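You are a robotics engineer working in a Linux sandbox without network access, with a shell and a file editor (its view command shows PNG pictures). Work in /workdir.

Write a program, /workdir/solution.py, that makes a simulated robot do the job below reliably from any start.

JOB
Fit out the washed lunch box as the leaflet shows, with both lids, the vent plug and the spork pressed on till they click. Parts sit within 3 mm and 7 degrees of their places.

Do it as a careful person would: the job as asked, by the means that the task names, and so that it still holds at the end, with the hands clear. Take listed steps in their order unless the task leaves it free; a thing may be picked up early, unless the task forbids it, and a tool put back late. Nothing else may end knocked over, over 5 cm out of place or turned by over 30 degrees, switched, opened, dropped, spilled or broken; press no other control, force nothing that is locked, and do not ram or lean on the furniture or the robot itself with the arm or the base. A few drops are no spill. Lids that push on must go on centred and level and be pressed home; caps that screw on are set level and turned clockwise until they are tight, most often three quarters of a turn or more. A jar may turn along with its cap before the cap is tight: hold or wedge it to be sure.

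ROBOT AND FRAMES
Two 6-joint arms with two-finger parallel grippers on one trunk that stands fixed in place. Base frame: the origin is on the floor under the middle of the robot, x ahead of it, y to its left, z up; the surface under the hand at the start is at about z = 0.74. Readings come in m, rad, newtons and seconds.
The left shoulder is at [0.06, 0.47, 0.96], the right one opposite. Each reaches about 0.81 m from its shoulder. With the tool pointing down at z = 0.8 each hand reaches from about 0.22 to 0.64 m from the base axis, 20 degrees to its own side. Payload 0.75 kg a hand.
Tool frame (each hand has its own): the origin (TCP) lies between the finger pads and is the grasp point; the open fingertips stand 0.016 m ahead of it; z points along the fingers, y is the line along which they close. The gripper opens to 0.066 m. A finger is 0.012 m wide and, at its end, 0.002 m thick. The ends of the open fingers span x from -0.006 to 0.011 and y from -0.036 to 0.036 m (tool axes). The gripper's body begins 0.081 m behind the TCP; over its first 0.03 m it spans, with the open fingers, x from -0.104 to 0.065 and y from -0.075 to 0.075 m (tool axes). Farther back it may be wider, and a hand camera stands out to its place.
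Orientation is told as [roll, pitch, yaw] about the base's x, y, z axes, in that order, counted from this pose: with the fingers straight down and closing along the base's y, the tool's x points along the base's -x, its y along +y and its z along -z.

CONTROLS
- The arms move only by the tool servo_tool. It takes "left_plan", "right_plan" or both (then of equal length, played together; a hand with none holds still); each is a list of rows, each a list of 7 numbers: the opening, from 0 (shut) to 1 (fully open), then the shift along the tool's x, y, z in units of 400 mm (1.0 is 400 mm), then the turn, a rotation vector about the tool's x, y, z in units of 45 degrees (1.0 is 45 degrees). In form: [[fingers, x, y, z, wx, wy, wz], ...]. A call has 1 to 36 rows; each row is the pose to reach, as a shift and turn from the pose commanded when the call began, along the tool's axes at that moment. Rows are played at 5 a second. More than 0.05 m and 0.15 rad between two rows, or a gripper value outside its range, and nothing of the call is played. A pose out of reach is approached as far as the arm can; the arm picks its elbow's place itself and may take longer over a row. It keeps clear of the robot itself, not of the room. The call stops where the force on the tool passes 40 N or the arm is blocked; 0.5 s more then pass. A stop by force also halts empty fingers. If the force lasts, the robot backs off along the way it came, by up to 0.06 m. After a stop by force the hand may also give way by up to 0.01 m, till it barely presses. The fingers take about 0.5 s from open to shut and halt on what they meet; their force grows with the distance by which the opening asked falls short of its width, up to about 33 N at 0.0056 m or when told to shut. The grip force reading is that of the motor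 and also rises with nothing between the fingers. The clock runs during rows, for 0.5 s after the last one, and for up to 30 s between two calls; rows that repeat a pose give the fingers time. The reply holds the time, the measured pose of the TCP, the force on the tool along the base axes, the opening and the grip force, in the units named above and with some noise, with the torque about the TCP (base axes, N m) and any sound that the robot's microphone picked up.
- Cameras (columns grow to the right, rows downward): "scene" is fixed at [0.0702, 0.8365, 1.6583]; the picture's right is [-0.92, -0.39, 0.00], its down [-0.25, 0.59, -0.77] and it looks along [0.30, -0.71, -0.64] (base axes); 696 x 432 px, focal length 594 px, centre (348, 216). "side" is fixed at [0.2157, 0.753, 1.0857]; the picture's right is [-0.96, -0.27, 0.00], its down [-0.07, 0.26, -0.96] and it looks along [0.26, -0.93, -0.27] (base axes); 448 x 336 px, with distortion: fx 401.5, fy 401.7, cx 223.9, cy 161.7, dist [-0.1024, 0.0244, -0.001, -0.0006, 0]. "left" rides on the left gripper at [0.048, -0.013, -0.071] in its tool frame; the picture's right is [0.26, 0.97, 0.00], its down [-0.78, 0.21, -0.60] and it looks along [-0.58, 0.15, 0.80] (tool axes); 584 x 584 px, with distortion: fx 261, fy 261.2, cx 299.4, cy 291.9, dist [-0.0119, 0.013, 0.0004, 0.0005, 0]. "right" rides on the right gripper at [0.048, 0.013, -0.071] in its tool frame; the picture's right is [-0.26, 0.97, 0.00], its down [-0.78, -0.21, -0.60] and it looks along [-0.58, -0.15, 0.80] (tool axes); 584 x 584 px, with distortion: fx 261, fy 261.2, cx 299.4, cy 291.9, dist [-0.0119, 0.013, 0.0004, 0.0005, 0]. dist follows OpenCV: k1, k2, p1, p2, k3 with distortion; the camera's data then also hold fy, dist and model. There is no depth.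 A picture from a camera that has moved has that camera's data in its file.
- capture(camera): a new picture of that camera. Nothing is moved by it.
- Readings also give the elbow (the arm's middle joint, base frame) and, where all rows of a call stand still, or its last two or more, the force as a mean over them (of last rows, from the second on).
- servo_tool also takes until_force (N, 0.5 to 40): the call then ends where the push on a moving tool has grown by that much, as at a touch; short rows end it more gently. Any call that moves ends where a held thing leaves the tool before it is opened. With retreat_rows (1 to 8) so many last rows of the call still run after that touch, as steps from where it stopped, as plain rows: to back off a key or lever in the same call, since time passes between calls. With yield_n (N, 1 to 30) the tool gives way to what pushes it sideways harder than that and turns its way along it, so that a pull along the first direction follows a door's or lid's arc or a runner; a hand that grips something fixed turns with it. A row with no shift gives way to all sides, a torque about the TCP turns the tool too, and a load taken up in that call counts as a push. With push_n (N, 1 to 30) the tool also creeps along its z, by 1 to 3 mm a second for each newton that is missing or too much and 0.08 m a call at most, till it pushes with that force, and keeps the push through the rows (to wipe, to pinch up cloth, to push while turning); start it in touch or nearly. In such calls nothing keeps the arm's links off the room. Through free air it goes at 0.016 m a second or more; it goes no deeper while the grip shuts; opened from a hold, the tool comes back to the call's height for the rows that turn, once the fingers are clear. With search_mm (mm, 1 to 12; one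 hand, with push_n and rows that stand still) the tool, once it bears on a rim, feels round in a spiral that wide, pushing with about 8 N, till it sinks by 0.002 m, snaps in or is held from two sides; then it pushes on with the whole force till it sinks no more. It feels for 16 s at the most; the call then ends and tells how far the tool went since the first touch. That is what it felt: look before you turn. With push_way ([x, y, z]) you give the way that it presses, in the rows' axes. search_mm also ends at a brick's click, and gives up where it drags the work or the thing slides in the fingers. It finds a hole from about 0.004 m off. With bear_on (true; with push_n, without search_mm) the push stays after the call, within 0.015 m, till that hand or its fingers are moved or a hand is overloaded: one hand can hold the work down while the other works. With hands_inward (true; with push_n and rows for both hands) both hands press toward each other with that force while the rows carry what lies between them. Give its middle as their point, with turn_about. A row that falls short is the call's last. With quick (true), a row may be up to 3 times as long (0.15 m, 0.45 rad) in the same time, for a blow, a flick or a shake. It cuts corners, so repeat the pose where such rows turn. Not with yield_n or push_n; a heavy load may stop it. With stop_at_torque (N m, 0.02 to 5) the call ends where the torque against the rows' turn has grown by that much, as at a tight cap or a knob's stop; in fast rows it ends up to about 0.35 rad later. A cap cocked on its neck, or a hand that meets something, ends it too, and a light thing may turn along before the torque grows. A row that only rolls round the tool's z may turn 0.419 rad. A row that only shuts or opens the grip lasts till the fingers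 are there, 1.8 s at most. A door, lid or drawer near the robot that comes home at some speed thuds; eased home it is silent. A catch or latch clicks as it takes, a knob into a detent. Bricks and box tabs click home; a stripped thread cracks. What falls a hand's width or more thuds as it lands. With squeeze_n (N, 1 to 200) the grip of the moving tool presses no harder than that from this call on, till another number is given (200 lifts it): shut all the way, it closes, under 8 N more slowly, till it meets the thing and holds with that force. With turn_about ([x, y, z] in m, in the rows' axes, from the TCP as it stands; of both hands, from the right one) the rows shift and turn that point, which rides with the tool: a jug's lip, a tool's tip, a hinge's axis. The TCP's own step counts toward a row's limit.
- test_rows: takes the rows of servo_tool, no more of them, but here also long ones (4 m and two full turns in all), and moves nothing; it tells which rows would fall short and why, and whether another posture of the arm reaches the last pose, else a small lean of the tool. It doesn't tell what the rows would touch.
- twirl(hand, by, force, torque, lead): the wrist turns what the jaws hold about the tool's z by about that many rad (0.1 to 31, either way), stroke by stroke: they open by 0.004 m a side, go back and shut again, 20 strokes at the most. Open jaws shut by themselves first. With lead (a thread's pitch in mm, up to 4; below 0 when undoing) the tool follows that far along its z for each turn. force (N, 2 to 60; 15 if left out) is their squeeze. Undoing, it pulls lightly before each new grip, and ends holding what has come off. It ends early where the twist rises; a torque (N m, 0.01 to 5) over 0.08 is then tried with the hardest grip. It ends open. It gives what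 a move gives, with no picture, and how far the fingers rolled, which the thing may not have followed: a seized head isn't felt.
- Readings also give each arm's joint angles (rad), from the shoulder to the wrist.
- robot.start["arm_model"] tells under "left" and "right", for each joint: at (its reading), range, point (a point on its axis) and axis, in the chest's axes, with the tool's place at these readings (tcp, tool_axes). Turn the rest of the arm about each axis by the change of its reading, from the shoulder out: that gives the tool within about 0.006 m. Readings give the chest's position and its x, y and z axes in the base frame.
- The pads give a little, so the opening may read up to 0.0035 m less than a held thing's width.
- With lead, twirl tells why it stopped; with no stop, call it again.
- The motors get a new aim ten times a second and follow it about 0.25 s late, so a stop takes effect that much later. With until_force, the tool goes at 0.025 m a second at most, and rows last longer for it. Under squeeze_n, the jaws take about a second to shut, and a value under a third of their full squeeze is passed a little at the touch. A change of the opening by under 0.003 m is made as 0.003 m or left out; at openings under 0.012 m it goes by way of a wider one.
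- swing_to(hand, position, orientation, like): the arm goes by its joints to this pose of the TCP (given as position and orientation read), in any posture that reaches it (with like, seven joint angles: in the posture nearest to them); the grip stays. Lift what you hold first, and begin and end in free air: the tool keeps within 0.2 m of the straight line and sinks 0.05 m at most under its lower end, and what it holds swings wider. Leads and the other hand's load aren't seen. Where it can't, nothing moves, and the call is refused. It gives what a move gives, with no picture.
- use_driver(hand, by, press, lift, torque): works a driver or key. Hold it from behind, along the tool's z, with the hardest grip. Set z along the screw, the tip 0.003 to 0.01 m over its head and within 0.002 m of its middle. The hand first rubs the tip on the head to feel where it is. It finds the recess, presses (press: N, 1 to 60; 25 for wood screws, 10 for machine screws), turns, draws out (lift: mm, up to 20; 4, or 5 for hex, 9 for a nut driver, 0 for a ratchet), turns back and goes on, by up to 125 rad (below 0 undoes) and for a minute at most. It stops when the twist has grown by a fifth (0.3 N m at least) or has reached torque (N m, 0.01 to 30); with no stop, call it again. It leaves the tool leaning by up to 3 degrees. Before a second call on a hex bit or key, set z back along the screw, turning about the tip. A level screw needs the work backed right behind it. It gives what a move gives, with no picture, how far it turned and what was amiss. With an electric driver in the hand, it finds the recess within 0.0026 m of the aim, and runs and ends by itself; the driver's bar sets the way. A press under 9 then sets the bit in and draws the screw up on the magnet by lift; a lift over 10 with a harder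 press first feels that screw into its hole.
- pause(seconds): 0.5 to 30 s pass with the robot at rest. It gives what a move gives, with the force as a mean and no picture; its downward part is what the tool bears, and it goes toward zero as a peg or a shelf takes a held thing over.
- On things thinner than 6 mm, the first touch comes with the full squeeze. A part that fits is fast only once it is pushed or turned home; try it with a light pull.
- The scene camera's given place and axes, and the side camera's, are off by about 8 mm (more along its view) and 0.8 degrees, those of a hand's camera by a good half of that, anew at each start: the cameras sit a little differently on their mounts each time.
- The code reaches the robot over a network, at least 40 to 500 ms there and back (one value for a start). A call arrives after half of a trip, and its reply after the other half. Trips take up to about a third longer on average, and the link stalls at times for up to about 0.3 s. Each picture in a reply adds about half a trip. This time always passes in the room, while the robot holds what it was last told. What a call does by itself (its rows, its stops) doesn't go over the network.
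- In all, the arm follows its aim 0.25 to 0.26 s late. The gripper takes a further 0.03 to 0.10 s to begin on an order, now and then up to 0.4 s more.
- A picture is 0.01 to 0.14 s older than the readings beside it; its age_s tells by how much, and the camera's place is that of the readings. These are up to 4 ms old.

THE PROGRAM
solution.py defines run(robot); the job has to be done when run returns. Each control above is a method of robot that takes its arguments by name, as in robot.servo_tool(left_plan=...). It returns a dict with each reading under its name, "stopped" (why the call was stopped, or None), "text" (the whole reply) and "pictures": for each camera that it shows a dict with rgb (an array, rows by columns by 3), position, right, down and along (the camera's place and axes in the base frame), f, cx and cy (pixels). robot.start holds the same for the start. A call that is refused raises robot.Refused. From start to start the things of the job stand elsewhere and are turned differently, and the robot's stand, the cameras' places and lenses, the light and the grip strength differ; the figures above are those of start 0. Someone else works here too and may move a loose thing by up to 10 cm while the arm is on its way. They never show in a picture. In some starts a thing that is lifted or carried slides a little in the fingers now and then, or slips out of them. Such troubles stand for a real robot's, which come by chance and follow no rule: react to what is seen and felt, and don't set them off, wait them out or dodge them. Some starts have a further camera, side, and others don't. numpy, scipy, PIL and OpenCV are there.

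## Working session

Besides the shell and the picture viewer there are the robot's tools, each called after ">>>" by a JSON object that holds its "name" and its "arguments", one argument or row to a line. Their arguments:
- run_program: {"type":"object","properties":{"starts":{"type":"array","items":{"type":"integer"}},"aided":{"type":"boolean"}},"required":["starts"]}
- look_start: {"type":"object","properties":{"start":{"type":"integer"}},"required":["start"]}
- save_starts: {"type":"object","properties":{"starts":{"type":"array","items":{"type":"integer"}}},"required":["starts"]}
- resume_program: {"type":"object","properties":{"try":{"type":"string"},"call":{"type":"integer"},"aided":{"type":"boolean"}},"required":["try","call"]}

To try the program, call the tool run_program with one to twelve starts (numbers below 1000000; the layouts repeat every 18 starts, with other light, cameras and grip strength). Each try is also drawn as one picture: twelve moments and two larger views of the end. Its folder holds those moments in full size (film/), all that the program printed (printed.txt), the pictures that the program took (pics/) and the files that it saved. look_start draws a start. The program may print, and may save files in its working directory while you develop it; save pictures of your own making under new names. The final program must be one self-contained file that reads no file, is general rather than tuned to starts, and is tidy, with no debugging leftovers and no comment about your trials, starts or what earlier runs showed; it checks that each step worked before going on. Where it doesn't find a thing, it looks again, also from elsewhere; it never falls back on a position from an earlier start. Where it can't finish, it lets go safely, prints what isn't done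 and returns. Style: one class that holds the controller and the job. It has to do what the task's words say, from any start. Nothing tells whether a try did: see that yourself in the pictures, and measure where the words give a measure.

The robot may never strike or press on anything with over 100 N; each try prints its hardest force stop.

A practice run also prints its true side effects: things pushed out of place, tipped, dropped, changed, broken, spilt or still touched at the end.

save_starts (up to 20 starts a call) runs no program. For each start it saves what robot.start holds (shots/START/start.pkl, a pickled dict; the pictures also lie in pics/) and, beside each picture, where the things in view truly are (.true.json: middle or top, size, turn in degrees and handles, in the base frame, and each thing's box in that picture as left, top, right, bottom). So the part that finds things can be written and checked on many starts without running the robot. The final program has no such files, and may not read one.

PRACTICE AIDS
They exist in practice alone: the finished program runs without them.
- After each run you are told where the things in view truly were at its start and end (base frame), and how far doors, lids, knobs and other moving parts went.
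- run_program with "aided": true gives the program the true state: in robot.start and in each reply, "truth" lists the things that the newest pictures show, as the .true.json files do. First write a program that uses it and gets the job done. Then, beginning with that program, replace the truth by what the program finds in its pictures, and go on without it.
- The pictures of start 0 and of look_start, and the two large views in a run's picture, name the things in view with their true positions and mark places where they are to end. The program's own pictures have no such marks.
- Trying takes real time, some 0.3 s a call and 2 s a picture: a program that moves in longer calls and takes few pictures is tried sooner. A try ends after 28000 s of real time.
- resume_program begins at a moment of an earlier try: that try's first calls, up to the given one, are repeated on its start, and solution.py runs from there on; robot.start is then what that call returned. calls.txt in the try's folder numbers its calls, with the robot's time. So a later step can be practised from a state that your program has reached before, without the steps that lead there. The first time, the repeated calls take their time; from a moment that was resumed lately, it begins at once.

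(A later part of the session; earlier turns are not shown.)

```bash
cd /workdir; cat src/d_survey.py src/e_plan.py
```

```text
    # ------------------------------------------------------------ finding things

    def discover(self, view, name, spread=None):
        """The best fit of a thing anywhere in the picture, or None."""
        model, found = SHAPES[name], []
        mask = np.uint8(self.colour_map(view, model.pieces[0].colour) > 0.5) & (1 - view.fingers)
        _, _, stats, middles = cv2.connectedComponentsWithStats(
            cv2.morphologyEx(mask, cv2.MORPH_CLOSE, np.ones((3, 3), np.uint8)))
        points = model.pieces[0].points
        for foot in FEET.get(name, (0,)):
            spots = self.ground(view, middles, TABLE + foot + points[:, 2].mean())
            scale = view.focal[0] / norm(spots - self.camera(view)[:3, 3], axis=1)
            extent = stats[:, 2:4].max(1) / scale / norm(np.ptp(points, axis=0))
            likely = ((extent > 0.3) & (extent < 1.7) & (stats[:, 4] > 25)
                      & (spots[:, :2] > WORKSPACE[0]).all(1) & (spots[:, :2] < WORKSPACE[1]).all(1))
            for index in sorted(np.flatnonzero(likely[1:]) + 1, key=lambda k: -stats[k, 4])[:6]:
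                for flip in (0, np.pi) if model.symmetry == 360 else (0,):
                    pose = level(*spots[index, :2], TABLE + foot, flip)
                    pose = pose @ frame(position=-points.mean(0) * (1, 1, 0))
                    yaws = np.arange(-90, 90, 10) * DEG if model.symmetry else (0,)
                    fit = self.search(view, name, pose, 0.01 + 0.25 * model.size.max(), yaws, spread)
                    if self.credible(name, fit) and self.stands_free(name, fit.pose):
                        found.append(fit)
        return max(found, key=lambda fit: fit.count * fit.support, default=None)

    @staticmethod
    def credible(name, fit):
        return fit.support > 0.55 and fit.count >= (40 if SHAPES[name].size.max() > 0.1 else 12)

    def stands_free(self, name, pose):
        """Rules out the leaflet's pictures, and the box's ring in place of the pot."""
        if self.leaflet is not None and apply(inv(self.leaflet), pose[None, :3, 3])[0, 0] > 0:
            return False
        return name != "pot" or "box" not in self.where or (
            abs(apply(inv(self.where["box"]), pose[None, :3, 3])[0, :2]) > (0.095, 0.06)).any()

    def find_step(self, views, near, far):
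        """The straight line across the table, between near and far, behind which it gets brighter."""
        x, y = np.arange(near, far, 0.002), np.arange(-0.4, 0.35, 0.01)
        points = np.stack(np.broadcast_arrays(x[:, None], y, TABLE), -1)
        shades = []
        for view in views:
            pixels = self.project(view, apply(inv(self.camera(view)), points))
            shade = np.log(self.sample(view.hsv[..., 2].copy(), pixels) + 5)
            unseen = ((pixels < 0) | (pixels > view.image.shape[1::-1])).any(-1) | (self.sample(view.fingers, pixels) > 0)
            shade[unseen] = np.nan
            shades.append(np.clip(shade[4:] - shade[:-4], -0.6, 0.6))
        rise = np.float32(np.nansum(shades, 0) / np.maximum(np.isfinite(shades).sum(0), 1))
        yaws = np.arange(-20, 20.1, 0.5) * DEG
        rows = np.arange(len(rise))[:, None, None] - np.tan(yaws)[:, None] * y / 0.002
        lines = self.sample(rise, np.stack(np.broadcast_arrays(np.arange(len(y)), rows), -1)).reshape(rows.shape)
        row, turned = np.unravel_index(np.maximum(lines - 0.15, 0).sum(-1).argmax(), rows.shape[:2])
        return level(x[row + 2], 0, TABLE, yaws[turned])

    def viewpoint(self, hand, target, distance, roll=0.0, lean=0.0):
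        """A pose from which the camera has the target above the fingers in its picture."""
        toward = np.arctan2(*(target - SHOULDER[hand])[1::-1])
        rolls, leans = np.mgrid[-150:151:15, -10:61:5].reshape(2, -1) * DEG
        poses = (frame(pointing(toward + rolls, leans, toward), target)
                 @ frame(position=(0.14 * distance - 0.048, 0, 0.071 - distance)))
        cost = abs(leans - lean) + 0.4 * abs(rolls - roll) + 30 * np.maximum(0, SAFE_HEIGHT - poses[:, 2, 3])
        cost += 10 * (self.slack(hand, poses) < 0.02) + 10 * (self.gap_to_leaflet(poses) < 0.02)
        return poses[cost.argmin()]

    def gap_to_leaflet(self, poses):
        if self.leaflet is None:
            return np.ones(poses.shape[:-2])
        points = apply(inv(self.leaflet) @ poses, GRIPPER_BODY)
        return (LEAFLET_SLOPE * points[..., 2] - points[..., 0]).min(-1)

    def look_at(self, hand, target, distance, **options):
        self.travel(hand, self.viewpoint(hand, np.asarray(target), distance, **options))
        return self.look(hand)

    def travel(self, hand, goal):
        """Go to a pose over the top of everything, with the other hand out of the way."""
        other = HANDS[hand == "left"]
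        if norm(self.arms[other].goal[:3, 3] - PARKED[other][:3, 3]) > 0.02:
            self.transfer(other, PARKED[other])
        self.transfer(hand, goal)

    def transfer(self, hand, goal):
        start = self.arms[hand].goal
        poses = [raised(pose, SAFE_HEIGHT - pose[2, 3]) for pose in (start, goal) if pose[2, 3] < SAFE_HEIGHT - 0.005]
        self.move(hand, *(self.within_reach(hand, pose) for pose in poses + [goal]))

    def within_reach(self, hand, pose):
        """The pose, drawn toward the shoulder or pushed away from it as far as the joints demand."""
        inward = (SHOULDER[hand] - pose[:3, 3]) * (1, 1, 0)
        shares = np.outer(np.linspace(0, 0.25, 51), (1, -1)).ravel()
        poses = frame(position=np.outer(shares, inward)) @ pose
        return poses[np.argmax(self.slack(hand, poses) > 0)]

    def park(self, hand):
        """Go to the side, where an absolute move makes sure of the commanded pose."""
        self.transfer(hand, PARKED[hand])
        aim = tool_pose(hand, self.arms[hand].aim)
        tilt = aim[:3, :3] @ DOWN
        orientation = [np.arctan2(tilt[2, 1], tilt[2, 2]), -np.arcsin(tilt[2, 0]), yaw_of(tilt)]
        self.reading = self.robot.swing_to(hand=hand, position=aim[:3, 3].tolist(),
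                                           orientation=[float(angle) for angle in orientation])

    def overview(self, hand):
        side = np.sign(SHOULDER[hand][1])
        return [self.look_at(hand, (x, side * y, TABLE), 0.36, roll=side * roll * DEG, lean=15 * DEG)
                for x, y, roll in ((0.44, 0.3, 0), (0.36, 0.06, 30), (0.54, 0.08, 30))]

    def survey(self):
        """Calibrate both arms on the box, and find everything on the table."""
        for hand in HANDS:
            self.park(hand)
            self.set_opening(hand, FULL_OPENING)
        views = []
        for hand in HANDS[::-1]:
            own = self.overview(hand)
            self.calibrate_camera(own)
            for view in own:
                self.sight_box(view)
            for roll, lean, distance in ((0, 10, 0.2), (-80, 20, 0.2), (-140, 10, 0.24), (140, 25, 0.24), (70, 10, 0.2), (0, 35, 0.22)):
                if "box" in self.where:
                    own.append(self.look_at(hand, self.where["box"][:3, 3] + (0, 0, 0.03), distance,
                                            roll=roll * DEG, lean=lean * DEG))
                    self.sight_box(own[-1])
            views += own
        self.table_edge = self.find_step(views, 0.1, 0.34)
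        self.leaflet = self.find_step(views, 0.56, 0.82)
        for name in SHAPES:
            if name != "box":
                fits = [fit for fit in (self.discover(view, name) for view in views[:3] + views[9:12]) if fit]
                if fits:
                    self.where[name] = flatten(max(fits, key=lambda fit: fit.count * fit.support).pose)
                    self.feet[name] = min(FEET.get(name, (0,)), key=lambda z: abs(TABLE + z - self.where[name][2, 3]))
        return views

    def sight_box(self, view):
        fit = self.search(view, "box", self.where["box"], 0.04, spread=LOOSE) if "box" in self.where else None
        if fit:
            flipped = self.fit(view, "box", fit.pose @ frame(about(2, np.pi)), LOOSE, reaches=(3, 2.5))
            fit = flipped if flipped.count > fit.count + 8 else fit
        if not fit or not self.credible("box", fit):
            fit = self.discover(view, "box", LOOSE)
        if fit:
            seen = inv(self.camera(view)) @ fit.pose
            self.note_box(view, fit)
            self.calibrate()
            self.where["box"] = flatten(self.camera(view) @ seen, TABLE)

    # ------------------------------------------------------------ planning

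    def clearance(self, poses, opening, scene):
        """How far the gripper stays from the things when it comes down to these poses."""
        points, room = gripper(opening)
        least = (apply(poses, points)[..., 2] - room).min(-1) - TABLE + 0.002
        for name, pose in scene.items():
            if norm(poses[..., :2, 3] - pose[:2, 3], axis=-1).min() > 0.28:
                continue
            local = np.float32(apply(inv(pose) @ poses, points))
            for low, high in SHAPES[name].solids:
                radius = 0 if SHAPES[name].symmetry else high[0]
                x, y = (abs(local[..., k] - (low[k] + high[k]) / 2) - (high[k] - low[k]) / 2 + radius for k in (0, 1))
                beside = np.hypot(np.maximum(x, 0), np.maximum(y, 0)) + np.minimum(np.maximum(x, y), 0) - radius
                least = np.minimum(least, (np.maximum(beside, local[..., 2] - high[2]) - room).min(-1))
        return least

    def crowding(self, poses, opening, scene):
        gap = self.clearance(poses, opening, scene)
        return np.where(gap > 0.5 * MM, 3 * ramp(gap, 6 * MM, 0) ** 2, np.inf)

    def strain(self, hand, poses, lift):
        """Cost of tool poses, and of lifting from them: a stretched arm and a leaning tool are clumsy."""
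        errors = self.arms[hand].errors
        wrist = poses[..., :3, 3] - WRIST_TO_TOOL * poses[..., :3, 2] - SHOULDER[hand] - errors[6:9]
        stretch = np.maximum(norm(wrist, axis=-1), norm(wrist + (0, 0, lift), axis=-1))
        cost = (np.maximum(stretch - 0.56, 0) / 0.015) ** 2 + (1 + poses[..., 2, 2]) * 12
        return np.where(stretch < 0.6, cost, np.inf)

    def access(self, hand, name, pose, lift, opening, scene):
        """Cost of each grip on each of a thing's equal turns at this pose."""
        tools = (pose @ SHAPES[name].turns)[:, None] @ HANDLING[name].grips
        cost = self.strain(hand, tools, lift)
        near = np.isfinite(cost)
        if near.any():
            tools = tools[near]
            joints = self.joints_for(hand, np.array([tools, raised(tools, lift)]))
            free = ((joints > JOINT_LOW) & (joints < JOINT_HIGH)).all((0, 2)) & (self.gap_to_leaflet(tools) > 0.012)
            cost[near] += np.where(free, 0.08 * joints[0, :, 5] ** 2 + self.crowding(tools, opening, scene), np.inf)
        return cost

    def others(self, name):
        return {other: pose for other, pose in self.scene().items() if other != name}

    def pick_cost(self, hand, name):
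        how = HANDLING[name]
        return self.access(hand, name, self.scene()[name], how.lift, how.width + how.gap, self.others(name))

    def put_cost(self, hand, name, target, lift):
        return self.access(hand, name, target, lift, HANDLING[name].width + RELEASE_GAP, self.others(name))

    def plan(self, name, target, lift, picks):
        """The best way to take a thing to the target with one grip, or None."""
        plans = []
        for hand, pick in picks.items():
            if np.isfinite(pick).any():
                put = self.put_cost(hand, name, target, lift)
                costs = pick.min(0) + put.min(0)
                best, turns = costs.argmin(), SHAPES[name].turns
                plans.append(SimpleNamespace(
                    hand=hand, cost=costs[best], grip=HANDLING[name].grips[best],
                    source=self.scene()[name] @ turns[pick[:, best].argmin()], turn=turns[put[:, best].argmin()]))
        return min((plan for plan in plans if np.isfinite(plan.cost)), key=lambda plan: plan.cost, default=None)

    def picks(self, name):
        return {hand: self.pick_cost(hand, name) for hand in HANDS}

    def seat_pose(self, name, box=None):
        """Where a part belongs, with the box where it is or at these poses."""
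        host = SEATS[name].host
        if host == "box":
            return (self.where["box"] if box is None else box) @ SEATS[name].pose
        return (self.scene()[host] if box is None else self.seat_pose(host, box)) @ SEATS[name].pose

    @staticmethod
    def apart(name, poses, other, pose):
        """Gap between the footprints of two things, at least."""
        offset = inv(pose) @ poses
        turned, shift = offset[..., :2, :2], offset[..., :2, 3]
        own, theirs = SHAPES[name].size[:2] / 2, SHAPES[other].size[:2] / 2
        along_theirs = abs(shift) - theirs - (abs(turned) @ own if SHAPES[name].symmetry else own)
        along_own = (abs(np.einsum("...ij,...i->...j", turned, shift)) - own
                     - (theirs @ abs(turned) if SHAPES[other].symmetry else theirs))
        return np.maximum(along_theirs, along_own).max(-1)

    def table_spots(self, name, pitch, half_width, yaws):
        """Poses at which a thing stands well on the table and short of the leaflet."""
        x, y, yaw = (values.ravel() for values in np.meshgrid(
            np.arange(0.24, 0.6, pitch), np.arange(-half_width, half_width, pitch), yaws))
        poses = level(x, y, TABLE, yaw)
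        corners = grid((-500, 500), (-500, 500), 0) * SHAPES[name].size
        return poses[(apply(inv(self.table_edge) @ poses, corners)[..., 0].min(-1) > 0.012)
                     & (apply(inv(self.leaflet) @ poses, corners)[..., 0].max(-1) < -0.03)]

    def reach_cost(self, hand, name, poses, lift, crowding=0):
        """Cost of each grip at each of many poses, by the arm's reach alone."""
        grips = SHAPES[name].turns[:, None] @ HANDLING[name].grips
        return (self.strain(hand, poses[:, None, None] @ grips, lift) + crowding).min(1)

    def fitting_cost(self, name, boxes):
        """Cost of fitting a part with the box at each of these poses; a small part may be put down on the way."""
        order = list(SEATS)
        home = level(0, 0)
        scene = {"box": home, **{part: self.seat_pose(part, home) for part in order[:order.index(name)]}}
        tools = (self.seat_pose(name, home) @ SHAPES[name].turns)[:, None] @ HANDLING[name].grips
        crowding = self.crowding(tools, HANDLING[name].width + RELEASE_GAP, scene)
        picks = np.array([pick.min(0) for pick in self.picks(name).values()])[:, None]
        puts = np.array([self.reach_cost(hand, name, self.seat_pose(name, boxes), SEATS[name].stops[0], crowding)
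                         for hand in HANDS])
        detour = 4 + min(picks.min(), 10) if name in SMALL_PARTS else 30
        return np.minimum((picks + puts).min((0, 2)), np.minimum(detour + puts.min((0, 2)), 60))

    def work_place(self):
        """Where the box should stand for the arms to reach what is left to do, and the parts in the way."""
        boxes = self.table_spots("box", 0.012, 0.13, np.arange(0, 360, 15) * DEG)
        boxes = boxes[boxes[:, 0, 3] < 0.5]
        loose = {name: pose for name, pose in self.where.items() if name != "box"}
        lacks = {name: ROOM.get(name, 0.025) - self.apart("box", boxes, name, pose) for name, pose in loose.items()}
        cost = sum(np.where(lack > 0, 4 if name in SMALL_PARTS else np.inf, 0) for name, lack in lacks.items())
        free = np.flatnonzero(np.isfinite(cost))
        picks = self.picks("box")
        cost = cost[free] + np.min([(pick.min(0) + self.reach_cost(hand, "box", boxes[free], 0.03)).min(1)
                                    for hand, pick in picks.items()], 0) / 2 + 3
        boxes, cost = np.concatenate([[self.where["box"]], boxes[free]]), np.r_[0, cost]
        cost = cost + sum(self.fitting_cost(name, boxes) for name in SEATS if name in loose)
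        for index in np.argsort(cost)[:60]:
            if index == 0:
                break
            if self.plan("box", boxes[index], 0.03, picks):
                return boxes[index], [name for name, lack in lacks.items() if lack[free[index - 1]] > 0]
        return None, []

    def resting_place(self, name, box):
        """A free spot to which a small part can be taken, and from which it can be fitted."""
        yaws = np.arange(0, 180, 30) * DEG if SHAPES[name].symmetry else (0,)
        spots = self.table_spots(name, 0.02, 0.34, yaws)
        scene = list(self.others(name).items()) + [("box", box)]
        gap = np.min([self.apart(name, spots, other, pose) for other, pose in scene], 0)
        spots, cost = spots[gap > 0.028], 3 * ramp(gap[gap > 0.028], 0.06, 0.028)
        picks, seat = self.picks(name), self.seat_pose(name, box)[None]
        rests = {hand: self.reach_cost(hand, name, spots, 0.03) for hand in HANDS}
        cost += np.min([(picks[hand].min(0) + rests[hand]).min(1) for hand in HANDS], 0)
        tidy = 10 * ramp(-HANDLING[name].grips[:, 2, 2], np.cos(15 * DEG), np.cos(40 * DEG))
        onward = [(rests[hand] + tidy + self.reach_cost(hand, name, seat, SEATS[name].stops[0])).min(1) for hand in HANDS]
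        cost += np.minimum(np.min(onward, 0), 20) + 3 * norm(spots[:, :2, 3] - self.scene()[name][:2, 3], axis=1)
        for spot in spots[np.argsort(cost)[:20]]:
            plan = self.plan(name, spot, 0.03, picks)
            if plan:
                return spot, plan
        return None, None
```

```bash
cd /workdir; cat src/f_hand.py; cat solution.py; cat tools/devjob.py tools/show.py tools/build.sh tools/p1.py; ls runs shots
```

```text
    # ------------------------------------------------------------ handling

    def track(self, view, name, radius=0.012):
        """Update a thing's pose from a picture; tells whether it is there."""
        foot = self.fitted[name][2, 3] if name in self.fitted else self.feet.get(name, 0)
        fit = self.search(view, name, flatten(self.scene()[name], TABLE + foot), radius)
        self.note("track", name, fit.count, fit.support, step_of(inv(self.scene()[name]) @ fit.pose), fit.doubt)  #dev
        if not self.credible(name, fit):
            return False
        if name in self.fitted:
            self.where["box"] = fit.pose @ inv(self.fitted[name])
        else:
            self.where[name] = fit.pose
        return True

    def check_grip(self, view):
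        """Measure how the held thing lies in the fingers; tells whether it was seen there."""
        arm, tool = self.arms[view.hand], self.true_pose(view.hand, view.joints)
        fit = self.fit(view, arm.held, tool @ inv(arm.grip), IN_HAND, pivot=tool @ frame(position=PAD))
        self.note("grip", arm.held, fit.count, fit.support, fit.step, fit.doubt)  #dev
        if not self.credible(arm.held, fit):
            return False
        spin = 0 if SHAPES[arm.held].symmetry else yaw_of(arm.grip @ inv(tool) @ fit.pose)
        arm.grip = frame(about(2, spin)) @ inv(fit.pose) @ tool
        return True

    def holds(self, hand):
        return abs(self.reading[hand + "_width"] - HANDLING[self.arms[hand].held].width + 0.001) < 0.0045

    def pick(self, name, plan):
        hand, arm, how = plan.hand, self.arms[plan.hand], HANDLING[name]
        self.where[name] = plan.source
        self.travel(hand, raised(plan.source @ plan.grip, SAFE_HEIGHT - (plan.source @ plan.grip)[2, 3]))
        self.set_opening(hand, how.width + how.gap)
        self.move(hand, raised(plan.source @ plan.grip, how.lift))
        if not self.track(self.look(hand), name):
            return False
        goal = self.where[name] @ plan.grip
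        self.approach(hand, raised(goal, how.lift - 0.012), 1.5 * MM)
        self.approach(hand, goal, 1 * MM)
        offset = inv(goal) @ self.tool(hand)
        width = self.set_opening(hand, 0)
        self.note("closed", width / MM, self.miss(hand), self.reading[hand + "_gripper_force"])  #dev
        arm.held, arm.grip = name, plan.grip @ frame(position=offset[:3, 3] * (1, 0, 1))
        del self.where[name]
        self.rise(hand, how.lift)
        arm.goal = raised(goal, how.lift)
        self.note("lifted", self.reading[hand + "_width"] / MM, self.miss(hand))  #dev
        self.check_grip(self.look(hand))
        return self.holds(hand)

    def carry(self, hand, target):
        """Take the held thing, level and over the top of everything, to above the target."""
        arm, shoulder = self.arms[hand], SHOULDER[hand]
        start, goal = arm.goal, target @ arm.grip
        height = max(SAFE_HEIGHT - 0.02, goal[2, 3] + 0.012)
        first, last = (self.joints_for(hand, pose) for pose in (start, goal))
        swing = yaw_of(target @ inv(start @ inv(arm.grip)))
        rough = (last - first)[0] - (last - first)[5]
        swing = rough + wrap(swing - rough)
        share = np.linspace(0, 1, 4 + int(abs(swing) / 0.2))
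        ends = [complex(*(pose[:2, 3] - shoulder[:2])) for pose in (start, goal)]
        spots = ends[0] * (ends[1] / ends[0]) ** share
        poses = frame(about(2, swing * (share - 1)) @ goal[:3, :3],
                      np.c_[spots.real + shoulder[0], spots.imag + shoulder[1], np.full(len(share), height)])
        return self.move(hand, *(self.within_reach(hand, pose) for pose in poses))

    def line_up(self, hand, name, turned, height):
        """Hold the part at this height over its place, as the camera sees the two."""
        arm = self.arms[hand]
        for _ in range(4):
            self.approach(hand, raised(self.seat_pose(name) @ turned, height) @ arm.grip, 0.7 * MM)
            view = self.look(hand)
            self.check_grip(view)
            self.track(view, SEATS[name].host)
            arm.goal = raised(self.seat_pose(name) @ turned, height) @ arm.grip
            miss = self.miss(hand)
            self.note("line up", height / MM, miss)  #dev
            if norm(miss[:2]) < 2 * MM and abs(miss[5]) < 1.5 * DEG:
                self.settle(hand, 0.7 * MM)
                return True
        return False

    def sink(self, hand, goal):
        """Come down in short steps till the tool is held up; returns how far above the goal that is."""
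        self.arms[hand].goal = goal
        height, behind, push = -self.miss(hand)[2], 0.0, self.reading[hand + "_wrist_force"][2]
        while height > -0.01 and self.rise(hand, -0.003):
            before, height = height, -self.miss(hand)[2]
            behind = max(0.0, behind + 0.003 - (before - height))
            self.note("  sink", self.miss(hand), self.reading[hand + "_wrist_force"])  #dev
            if behind > 0.008 or (behind > 0.0025 and self.reading[hand + "_wrist_force"][2] > push + 3.5):
                break
        return height

    def press(self, hand, most):
        """Push straight down, harder and harder, till it clicks."""
        arm = self.arms[hand]
        give = -jacobian(hand, self.joints(hand), self.working_point(hand))[2] / STIFFNESS
        self.sounds = ""
        for _ in range(14):
            wanted = most - self.reading[hand + "_wrist_force"][2]
            if "click" in self.sounds or wanted < 1 or not self.follow(hand, [arm.aim + min(wanted, 6) * give]):
                break
            self.note("  press", self.miss(hand), self.reading[hand + "_wrist_force"], self.reading["text"].split("chest axes")[-1][60:])  #dev
        return "click" in self.sounds

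    def release(self, hand):
        """Let go and draw the hand up; returns where the thing was left."""
        arm = self.arms[hand]
        self.relax(hand)
        pose = arm.goal @ inv(arm.grip)
        self.set_opening(hand, HANDLING[arm.held].width + RELEASE_GAP)
        arm.held = arm.grip = None
        self.rise(hand, 0.045)
        arm.goal = raised(arm.goal, 0.045)
        return pose

    def insert(self, hand, name, turned):
        arm, place = self.arms[hand], SEATS[name]
        self.carry(hand, raised(self.seat_pose(name) @ turned, place.stops[0]))
        view = self.look(hand)
        self.check_grip(view)
        self.track(view, place.host, 0.03)
        for height in place.stops:
            self.line_up(hand, name, turned, height)
        above = self.sink(hand, self.seat_pose(name) @ turned @ arm.grip)
        self.note("sunk", above / MM)  #dev
        if place.clicks:
            self.note("clicked", self.press(hand, 35))
        pose = self.release(hand)
        self.note("left at", step_of(inv(self.seat_pose(name) @ turned) @ pose))  #dev
        self.fitted[name] = inv(self.where["box"]) @ self.seat_pose(name)
        return True

    def shift(self, name, target, plan):
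        """Take a thing to another place on the table."""
        hand, arm = plan.hand, self.arms[plan.hand]
        if not self.pick(name, plan):
            return False
        self.carry(hand, target @ plan.turn)
        self.check_grip(self.look(hand))
        goal = target @ plan.turn @ arm.grip
        self.approach(hand, raised(goal, 0.008), 2 * MM)
        self.note("set down", self.sink(hand, goal) / MM)
        self.where[name] = flatten(self.release(hand), TABLE)
        return self.track(self.look(hand), name)

    def inspect(self, name):
        """Look at a thing from close by, and tell its ends apart."""
        target = self.where[name][:3, 3]
        hand = min(HANDS, key=lambda hand: norm(target - SHOULDER[hand]))
        view = self.look_at(hand, target + (0, 0, 0.02), 0.15)
        if not self.track(view, name, 0.03):
            return False
        if SHAPES[name].symmetry == 360:
            fits = [self.fit(view, name, self.where[name] @ frame(about(2, flip))) for flip in (0, np.pi)]
            self.note("flip", [(f.count, round(f.support, 2)) for f in fits])  #dev
            self.where[name] = max(fits, key=lambda fit: fit.count * fit.support).pose
        return True
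import sys; sys.path.insert(0,'/workdir/tools')
from devjob import *
def body(J,T):
    J.survey();compare(J,T);mark(J,T,'survey')
    B,way=J.work_place();print(way);p=J.plan('box',B,.03,J.picks('box'));print(p.hand,p.cost)
    J.shift('box',B,p);mark(J,T,'box')
    for n in SEATS:
        J.inspect(n);p=J.plan(n,J.seat_pose(n),SEATS[n].stops[0],J.picks(n));print('=====',n,p.hand,p.cost,np.degrees(np.arcsin(p.grip[2,0])))
        J.pick(n,p);J.insert(p.hand,n,p.turn);J.look(p.hand);rel(T,n);mark(J,T,n)
    J.park(p.hand)
def run(robot):
    import io,contextlib
    with open('full.txt','w') as f, contextlib.redirect_stdout(f): devrun(robot,body)
"""logging wrapper used while developing"""
import sys,pickle,traceback,time
sys.path.insert(0,'/workdir/tools')
from off import *
class Tap:
    def __init__(s,robot): s.r=robot;s.start=robot.start;s.Refused=robot.Refused;s.calls=[];s.truth={t['name']:t for t in robot.start.get('truth',[])};s.job=None
    def __getattr__(s,n):
        def f(**kw):
            r=getattr(s.r,n)(**kw);rec=dict(r);J=s.job
            for t in r.get('truth') or []: s.truth[t['name']]=t
            if rec.get('pictures'):
                rec['pictures']={k:{**p,'rgb':cv2.imencode('.png',p['rgb'])[1]} for k,p in rec['pictures'].items()}
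            st=state(J) if J is not None and n=='capture' else None
            s.calls.append((n,kw,rec,st));return r
        return f
    def true(s,name): return tpose(list(s.truth.values()),name)
def state(J): return pickle.dumps({k:v for k,v in vars(J).items() if k not in('robot','views') and not(k=='reading' and v is J.robot.start)})
def mark(J,T,label):
    J.reading=T.pause(seconds=.5);T.calls[-1]=T.calls[-1][:3]+(state(J),);print('MARK',label,len(T.calls))
def devrun(robot,body,cls=None,resume=None):
    T=Tap(robot)
    if resume:
        D=load(resume[0]);J=(cls or LunchBoxJob)(SimpleNamespace(start=D['start']));J.robot=T;vars(J).update(pickle.loads(D['calls'][resume[1]-1][3]));T.start=D['start']
        T.calls=D['calls'][:resume[1]]
        for c in T.calls:
            for t in c[2].get('truth') or []: T.truth[t['name']]=t
    else: J=(cls or LunchBoxJob)(T)
    T.job=J
    try: body(J,T)
    except BaseException: traceback.print_exc(file=sys.stdout)
    finally: pickle.dump(dict(start=T.start,calls=T.calls,arms=J.arms,where=J.where),open('log.pkl','wb'))
def compare(J,T):
    G=J.where['box']@inv(T.true('box'))
    for n in SHAPES:
        t=T.true(n)
        if t is None: continue
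        if n not in J.where: print('  MISSING',n);continue
        d=inv(G@t)@J.where[n];s=SHAPES[n].symmetry
        print('  %s %s yaw %.1f'%(n,(d[:3,3]/MM).round(1),((yaw_of(d)/DEG+s/2)%s-s/2) if s else 0),end=';')
    print()
def load(run):
    D=pickle.load(open(glob.glob(f'/workdir/runs/{run}*')[0]+'/log.pkl','rb'));return D
def shots(D): return [i for i,c in enumerate(D['calls']) if c[0]=='capture']
def viewat(D,i,final=False):
    """job state and view at call i"""
    J=LunchBoxJob(SimpleNamespace(start=D['start']));n,kw,rec,st=D['calls'][i];st=pickle.loads(st)
    if isinstance(st,dict): vars(J).update(st)
    else: J.arms,J.where,rd=st;J.reading=rd or J.reading
    if final:
        for h in HANDS: J.arms[h].errors=D['arms'][h].errors
    h=kw['camera'];p=dict(rec['pictures'][h]);p['rgb']=cv2.imdecode(p['rgb'],1)
    return J,J.view_of(h,p,J.reading[h+'_width']),rec.get('truth')
def trace(D):
    """commanded and measured joints after every motion call"""
    J=LunchBoxJob(SimpleNamespace(start=D['start']));aim={h:J.read_pose(h) for h in HANDS};out=[]
    for i,(n,kw,rec,st) in enumerate(D['calls']):
        if n=='capture':continue
        J.reading=rec
        if n=='servo_tool':
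            h=[k for k in kw if k.endswith('_plan')][0][:-5];aim[h]=aim[h]@nudge(np.array(kw[h+'_plan'][-1][1:])*ROW_UNITS)
            if rec['stopped']:aim[h]=J.read_pose(h)
            out.append(SimpleNamespace(i=i,h=h,cmd=joints_of(h,aim[h]),q=J.joints(h),aim=aim[h],pose=J.read_pose(h),rec=rec,rows=len(kw[h+'_plan'])))
    return out
np.set_printoptions(precision=1,suppress=True,linewidth=200)
def rel(T,name,host='box'):
    t=next(t for t in T.truth.values() if t['name']==TN.get(name,name));d=inv(T.true(host))@T.true(name);print('TRUE',name,d[:3,3]/MM,round(yaw_of(d)/DEG),'tilt',t['tilt'],t['foot_top_z'])
"""show.py RUN call[:name,name] ... : pictures with fits redone"""
from devjob import *
D=load(sys.argv[1]);ims=[];sc=float(sys.argv[2])
for a in sys.argv[3:]:
    i,_,names=a.partition(':');i=str(min(k+1 for k in shots(D) if k+1>=int(i)));J,v,tr=viewat(D,int(i)-1);fits=[];J.robot=SimpleNamespace(calls=[0]*int(i))
    f0=J.fit_pieces
    def spy(*a,**k): fits.append(f0(*a,**k));return fits[-1]
    J.fit_pieces=spy;keep=[]
    for n in filter(None,names.replace('_',' ').split(',')):
        fits.clear();J.check_grip(v) if n=='g' else J.track(v,n);keep.append(max(fits,key=lambda f:f.count))
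    im=pic(J,v,fits=keep,sc=sc,crop=(0,0,584,500));cv2.putText(im,i,(4,20),0,.7,(0,255,255),2);ims.append(im)
mont(ims,'../view/a.png',3 if len(ims)!=4 else 2)
cd /workdir/src; cat $(ls [a-z]*_*.py | sort -t_ -k1,1) > /workdir/tools/job.py
from devjob import *
import json
def layout(s):
    T={}
    for f in glob.glob(f'/workdir/shots/{s}/pics/*.true.json'):
        for t in json.load(open(f))['things']: T[t['name']]=t
    J=LunchBoxJob(SimpleNamespace(start=pickle.load(open(f'/workdir/shots/{s}/start.pkl','rb'))))
    for n in SHAPES:
        p=tpose(list(T.values()),n)
        if p is not None: J.where[n]=p
    if 'rack' not in J.where: J.where['rack']=J.where['long divider']@frame(position=(0,-.02,-.01))
    J.table_edge=level(min(p[0,3] for p in J.where.values()).clip(.3,.33)-.07,0);J.leaflet=level(.71,0)
    return J
def ln(p): return '%s%d/%.0f'%(p.hand[0].upper(),round(np.degrees(np.arcsin(p.grip[2,0]))),p.cost) if p else 'NONE'
if __name__=='__main__':
  for s in map(int,sys.argv[1:] or range(18)):
    J=layout(s);t=time.time();B,way=J.work_place();o=''
    if B is not None:
        for n in way:
            sp,p=J.resting_place(n,B);o+=f' [{n} {ln(p)}]'
            if p:J.where[n]=sp
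        o+=' box '+ln(J.plan('box',B,.03,J.picks('box')))+' (%.2f %.2f %d)'%(B[0,3],B[1,3],yaw_of(B)/DEG);J.where['box']=B
    for n in SEATS:
        if n not in J.where: o+=' |?';continue
        p=J.plan(n,J.seat_pose(n),SEATS[n].stops[0],J.picks(n));o+=' |'+n[:2]+' '+ln(p)
        if n in SMALL_PARTS and (not p or p.cost>12):
            sp,p=J.resting_place(n,J.where['box']);o+='>'+ln(p)
            if p:J.where[n]=sp;o+='>'+ln(J.plan(n,J.seat_pose(n),SEATS[n].stops[0],J.picks(n)))
        J.fitted[n]=inv(J.where['box'])@J.seat_pose(n);del J.where[n]
    print(s,o,'%.0fs'%(time.time()-t),flush=True)
runs:
002_start5
003_start0
004_start15
005_start12
006_start11
006_start3
006_start4
007_start11
007_start3
007_start4
008_start0
009_start0
009_start10
009_start3
010_start4
011_start4
012_start15
013_start15

shots:
0
1
10
11
12
13
14
15
16
17
2
3
4
5
6
7
8
9
```

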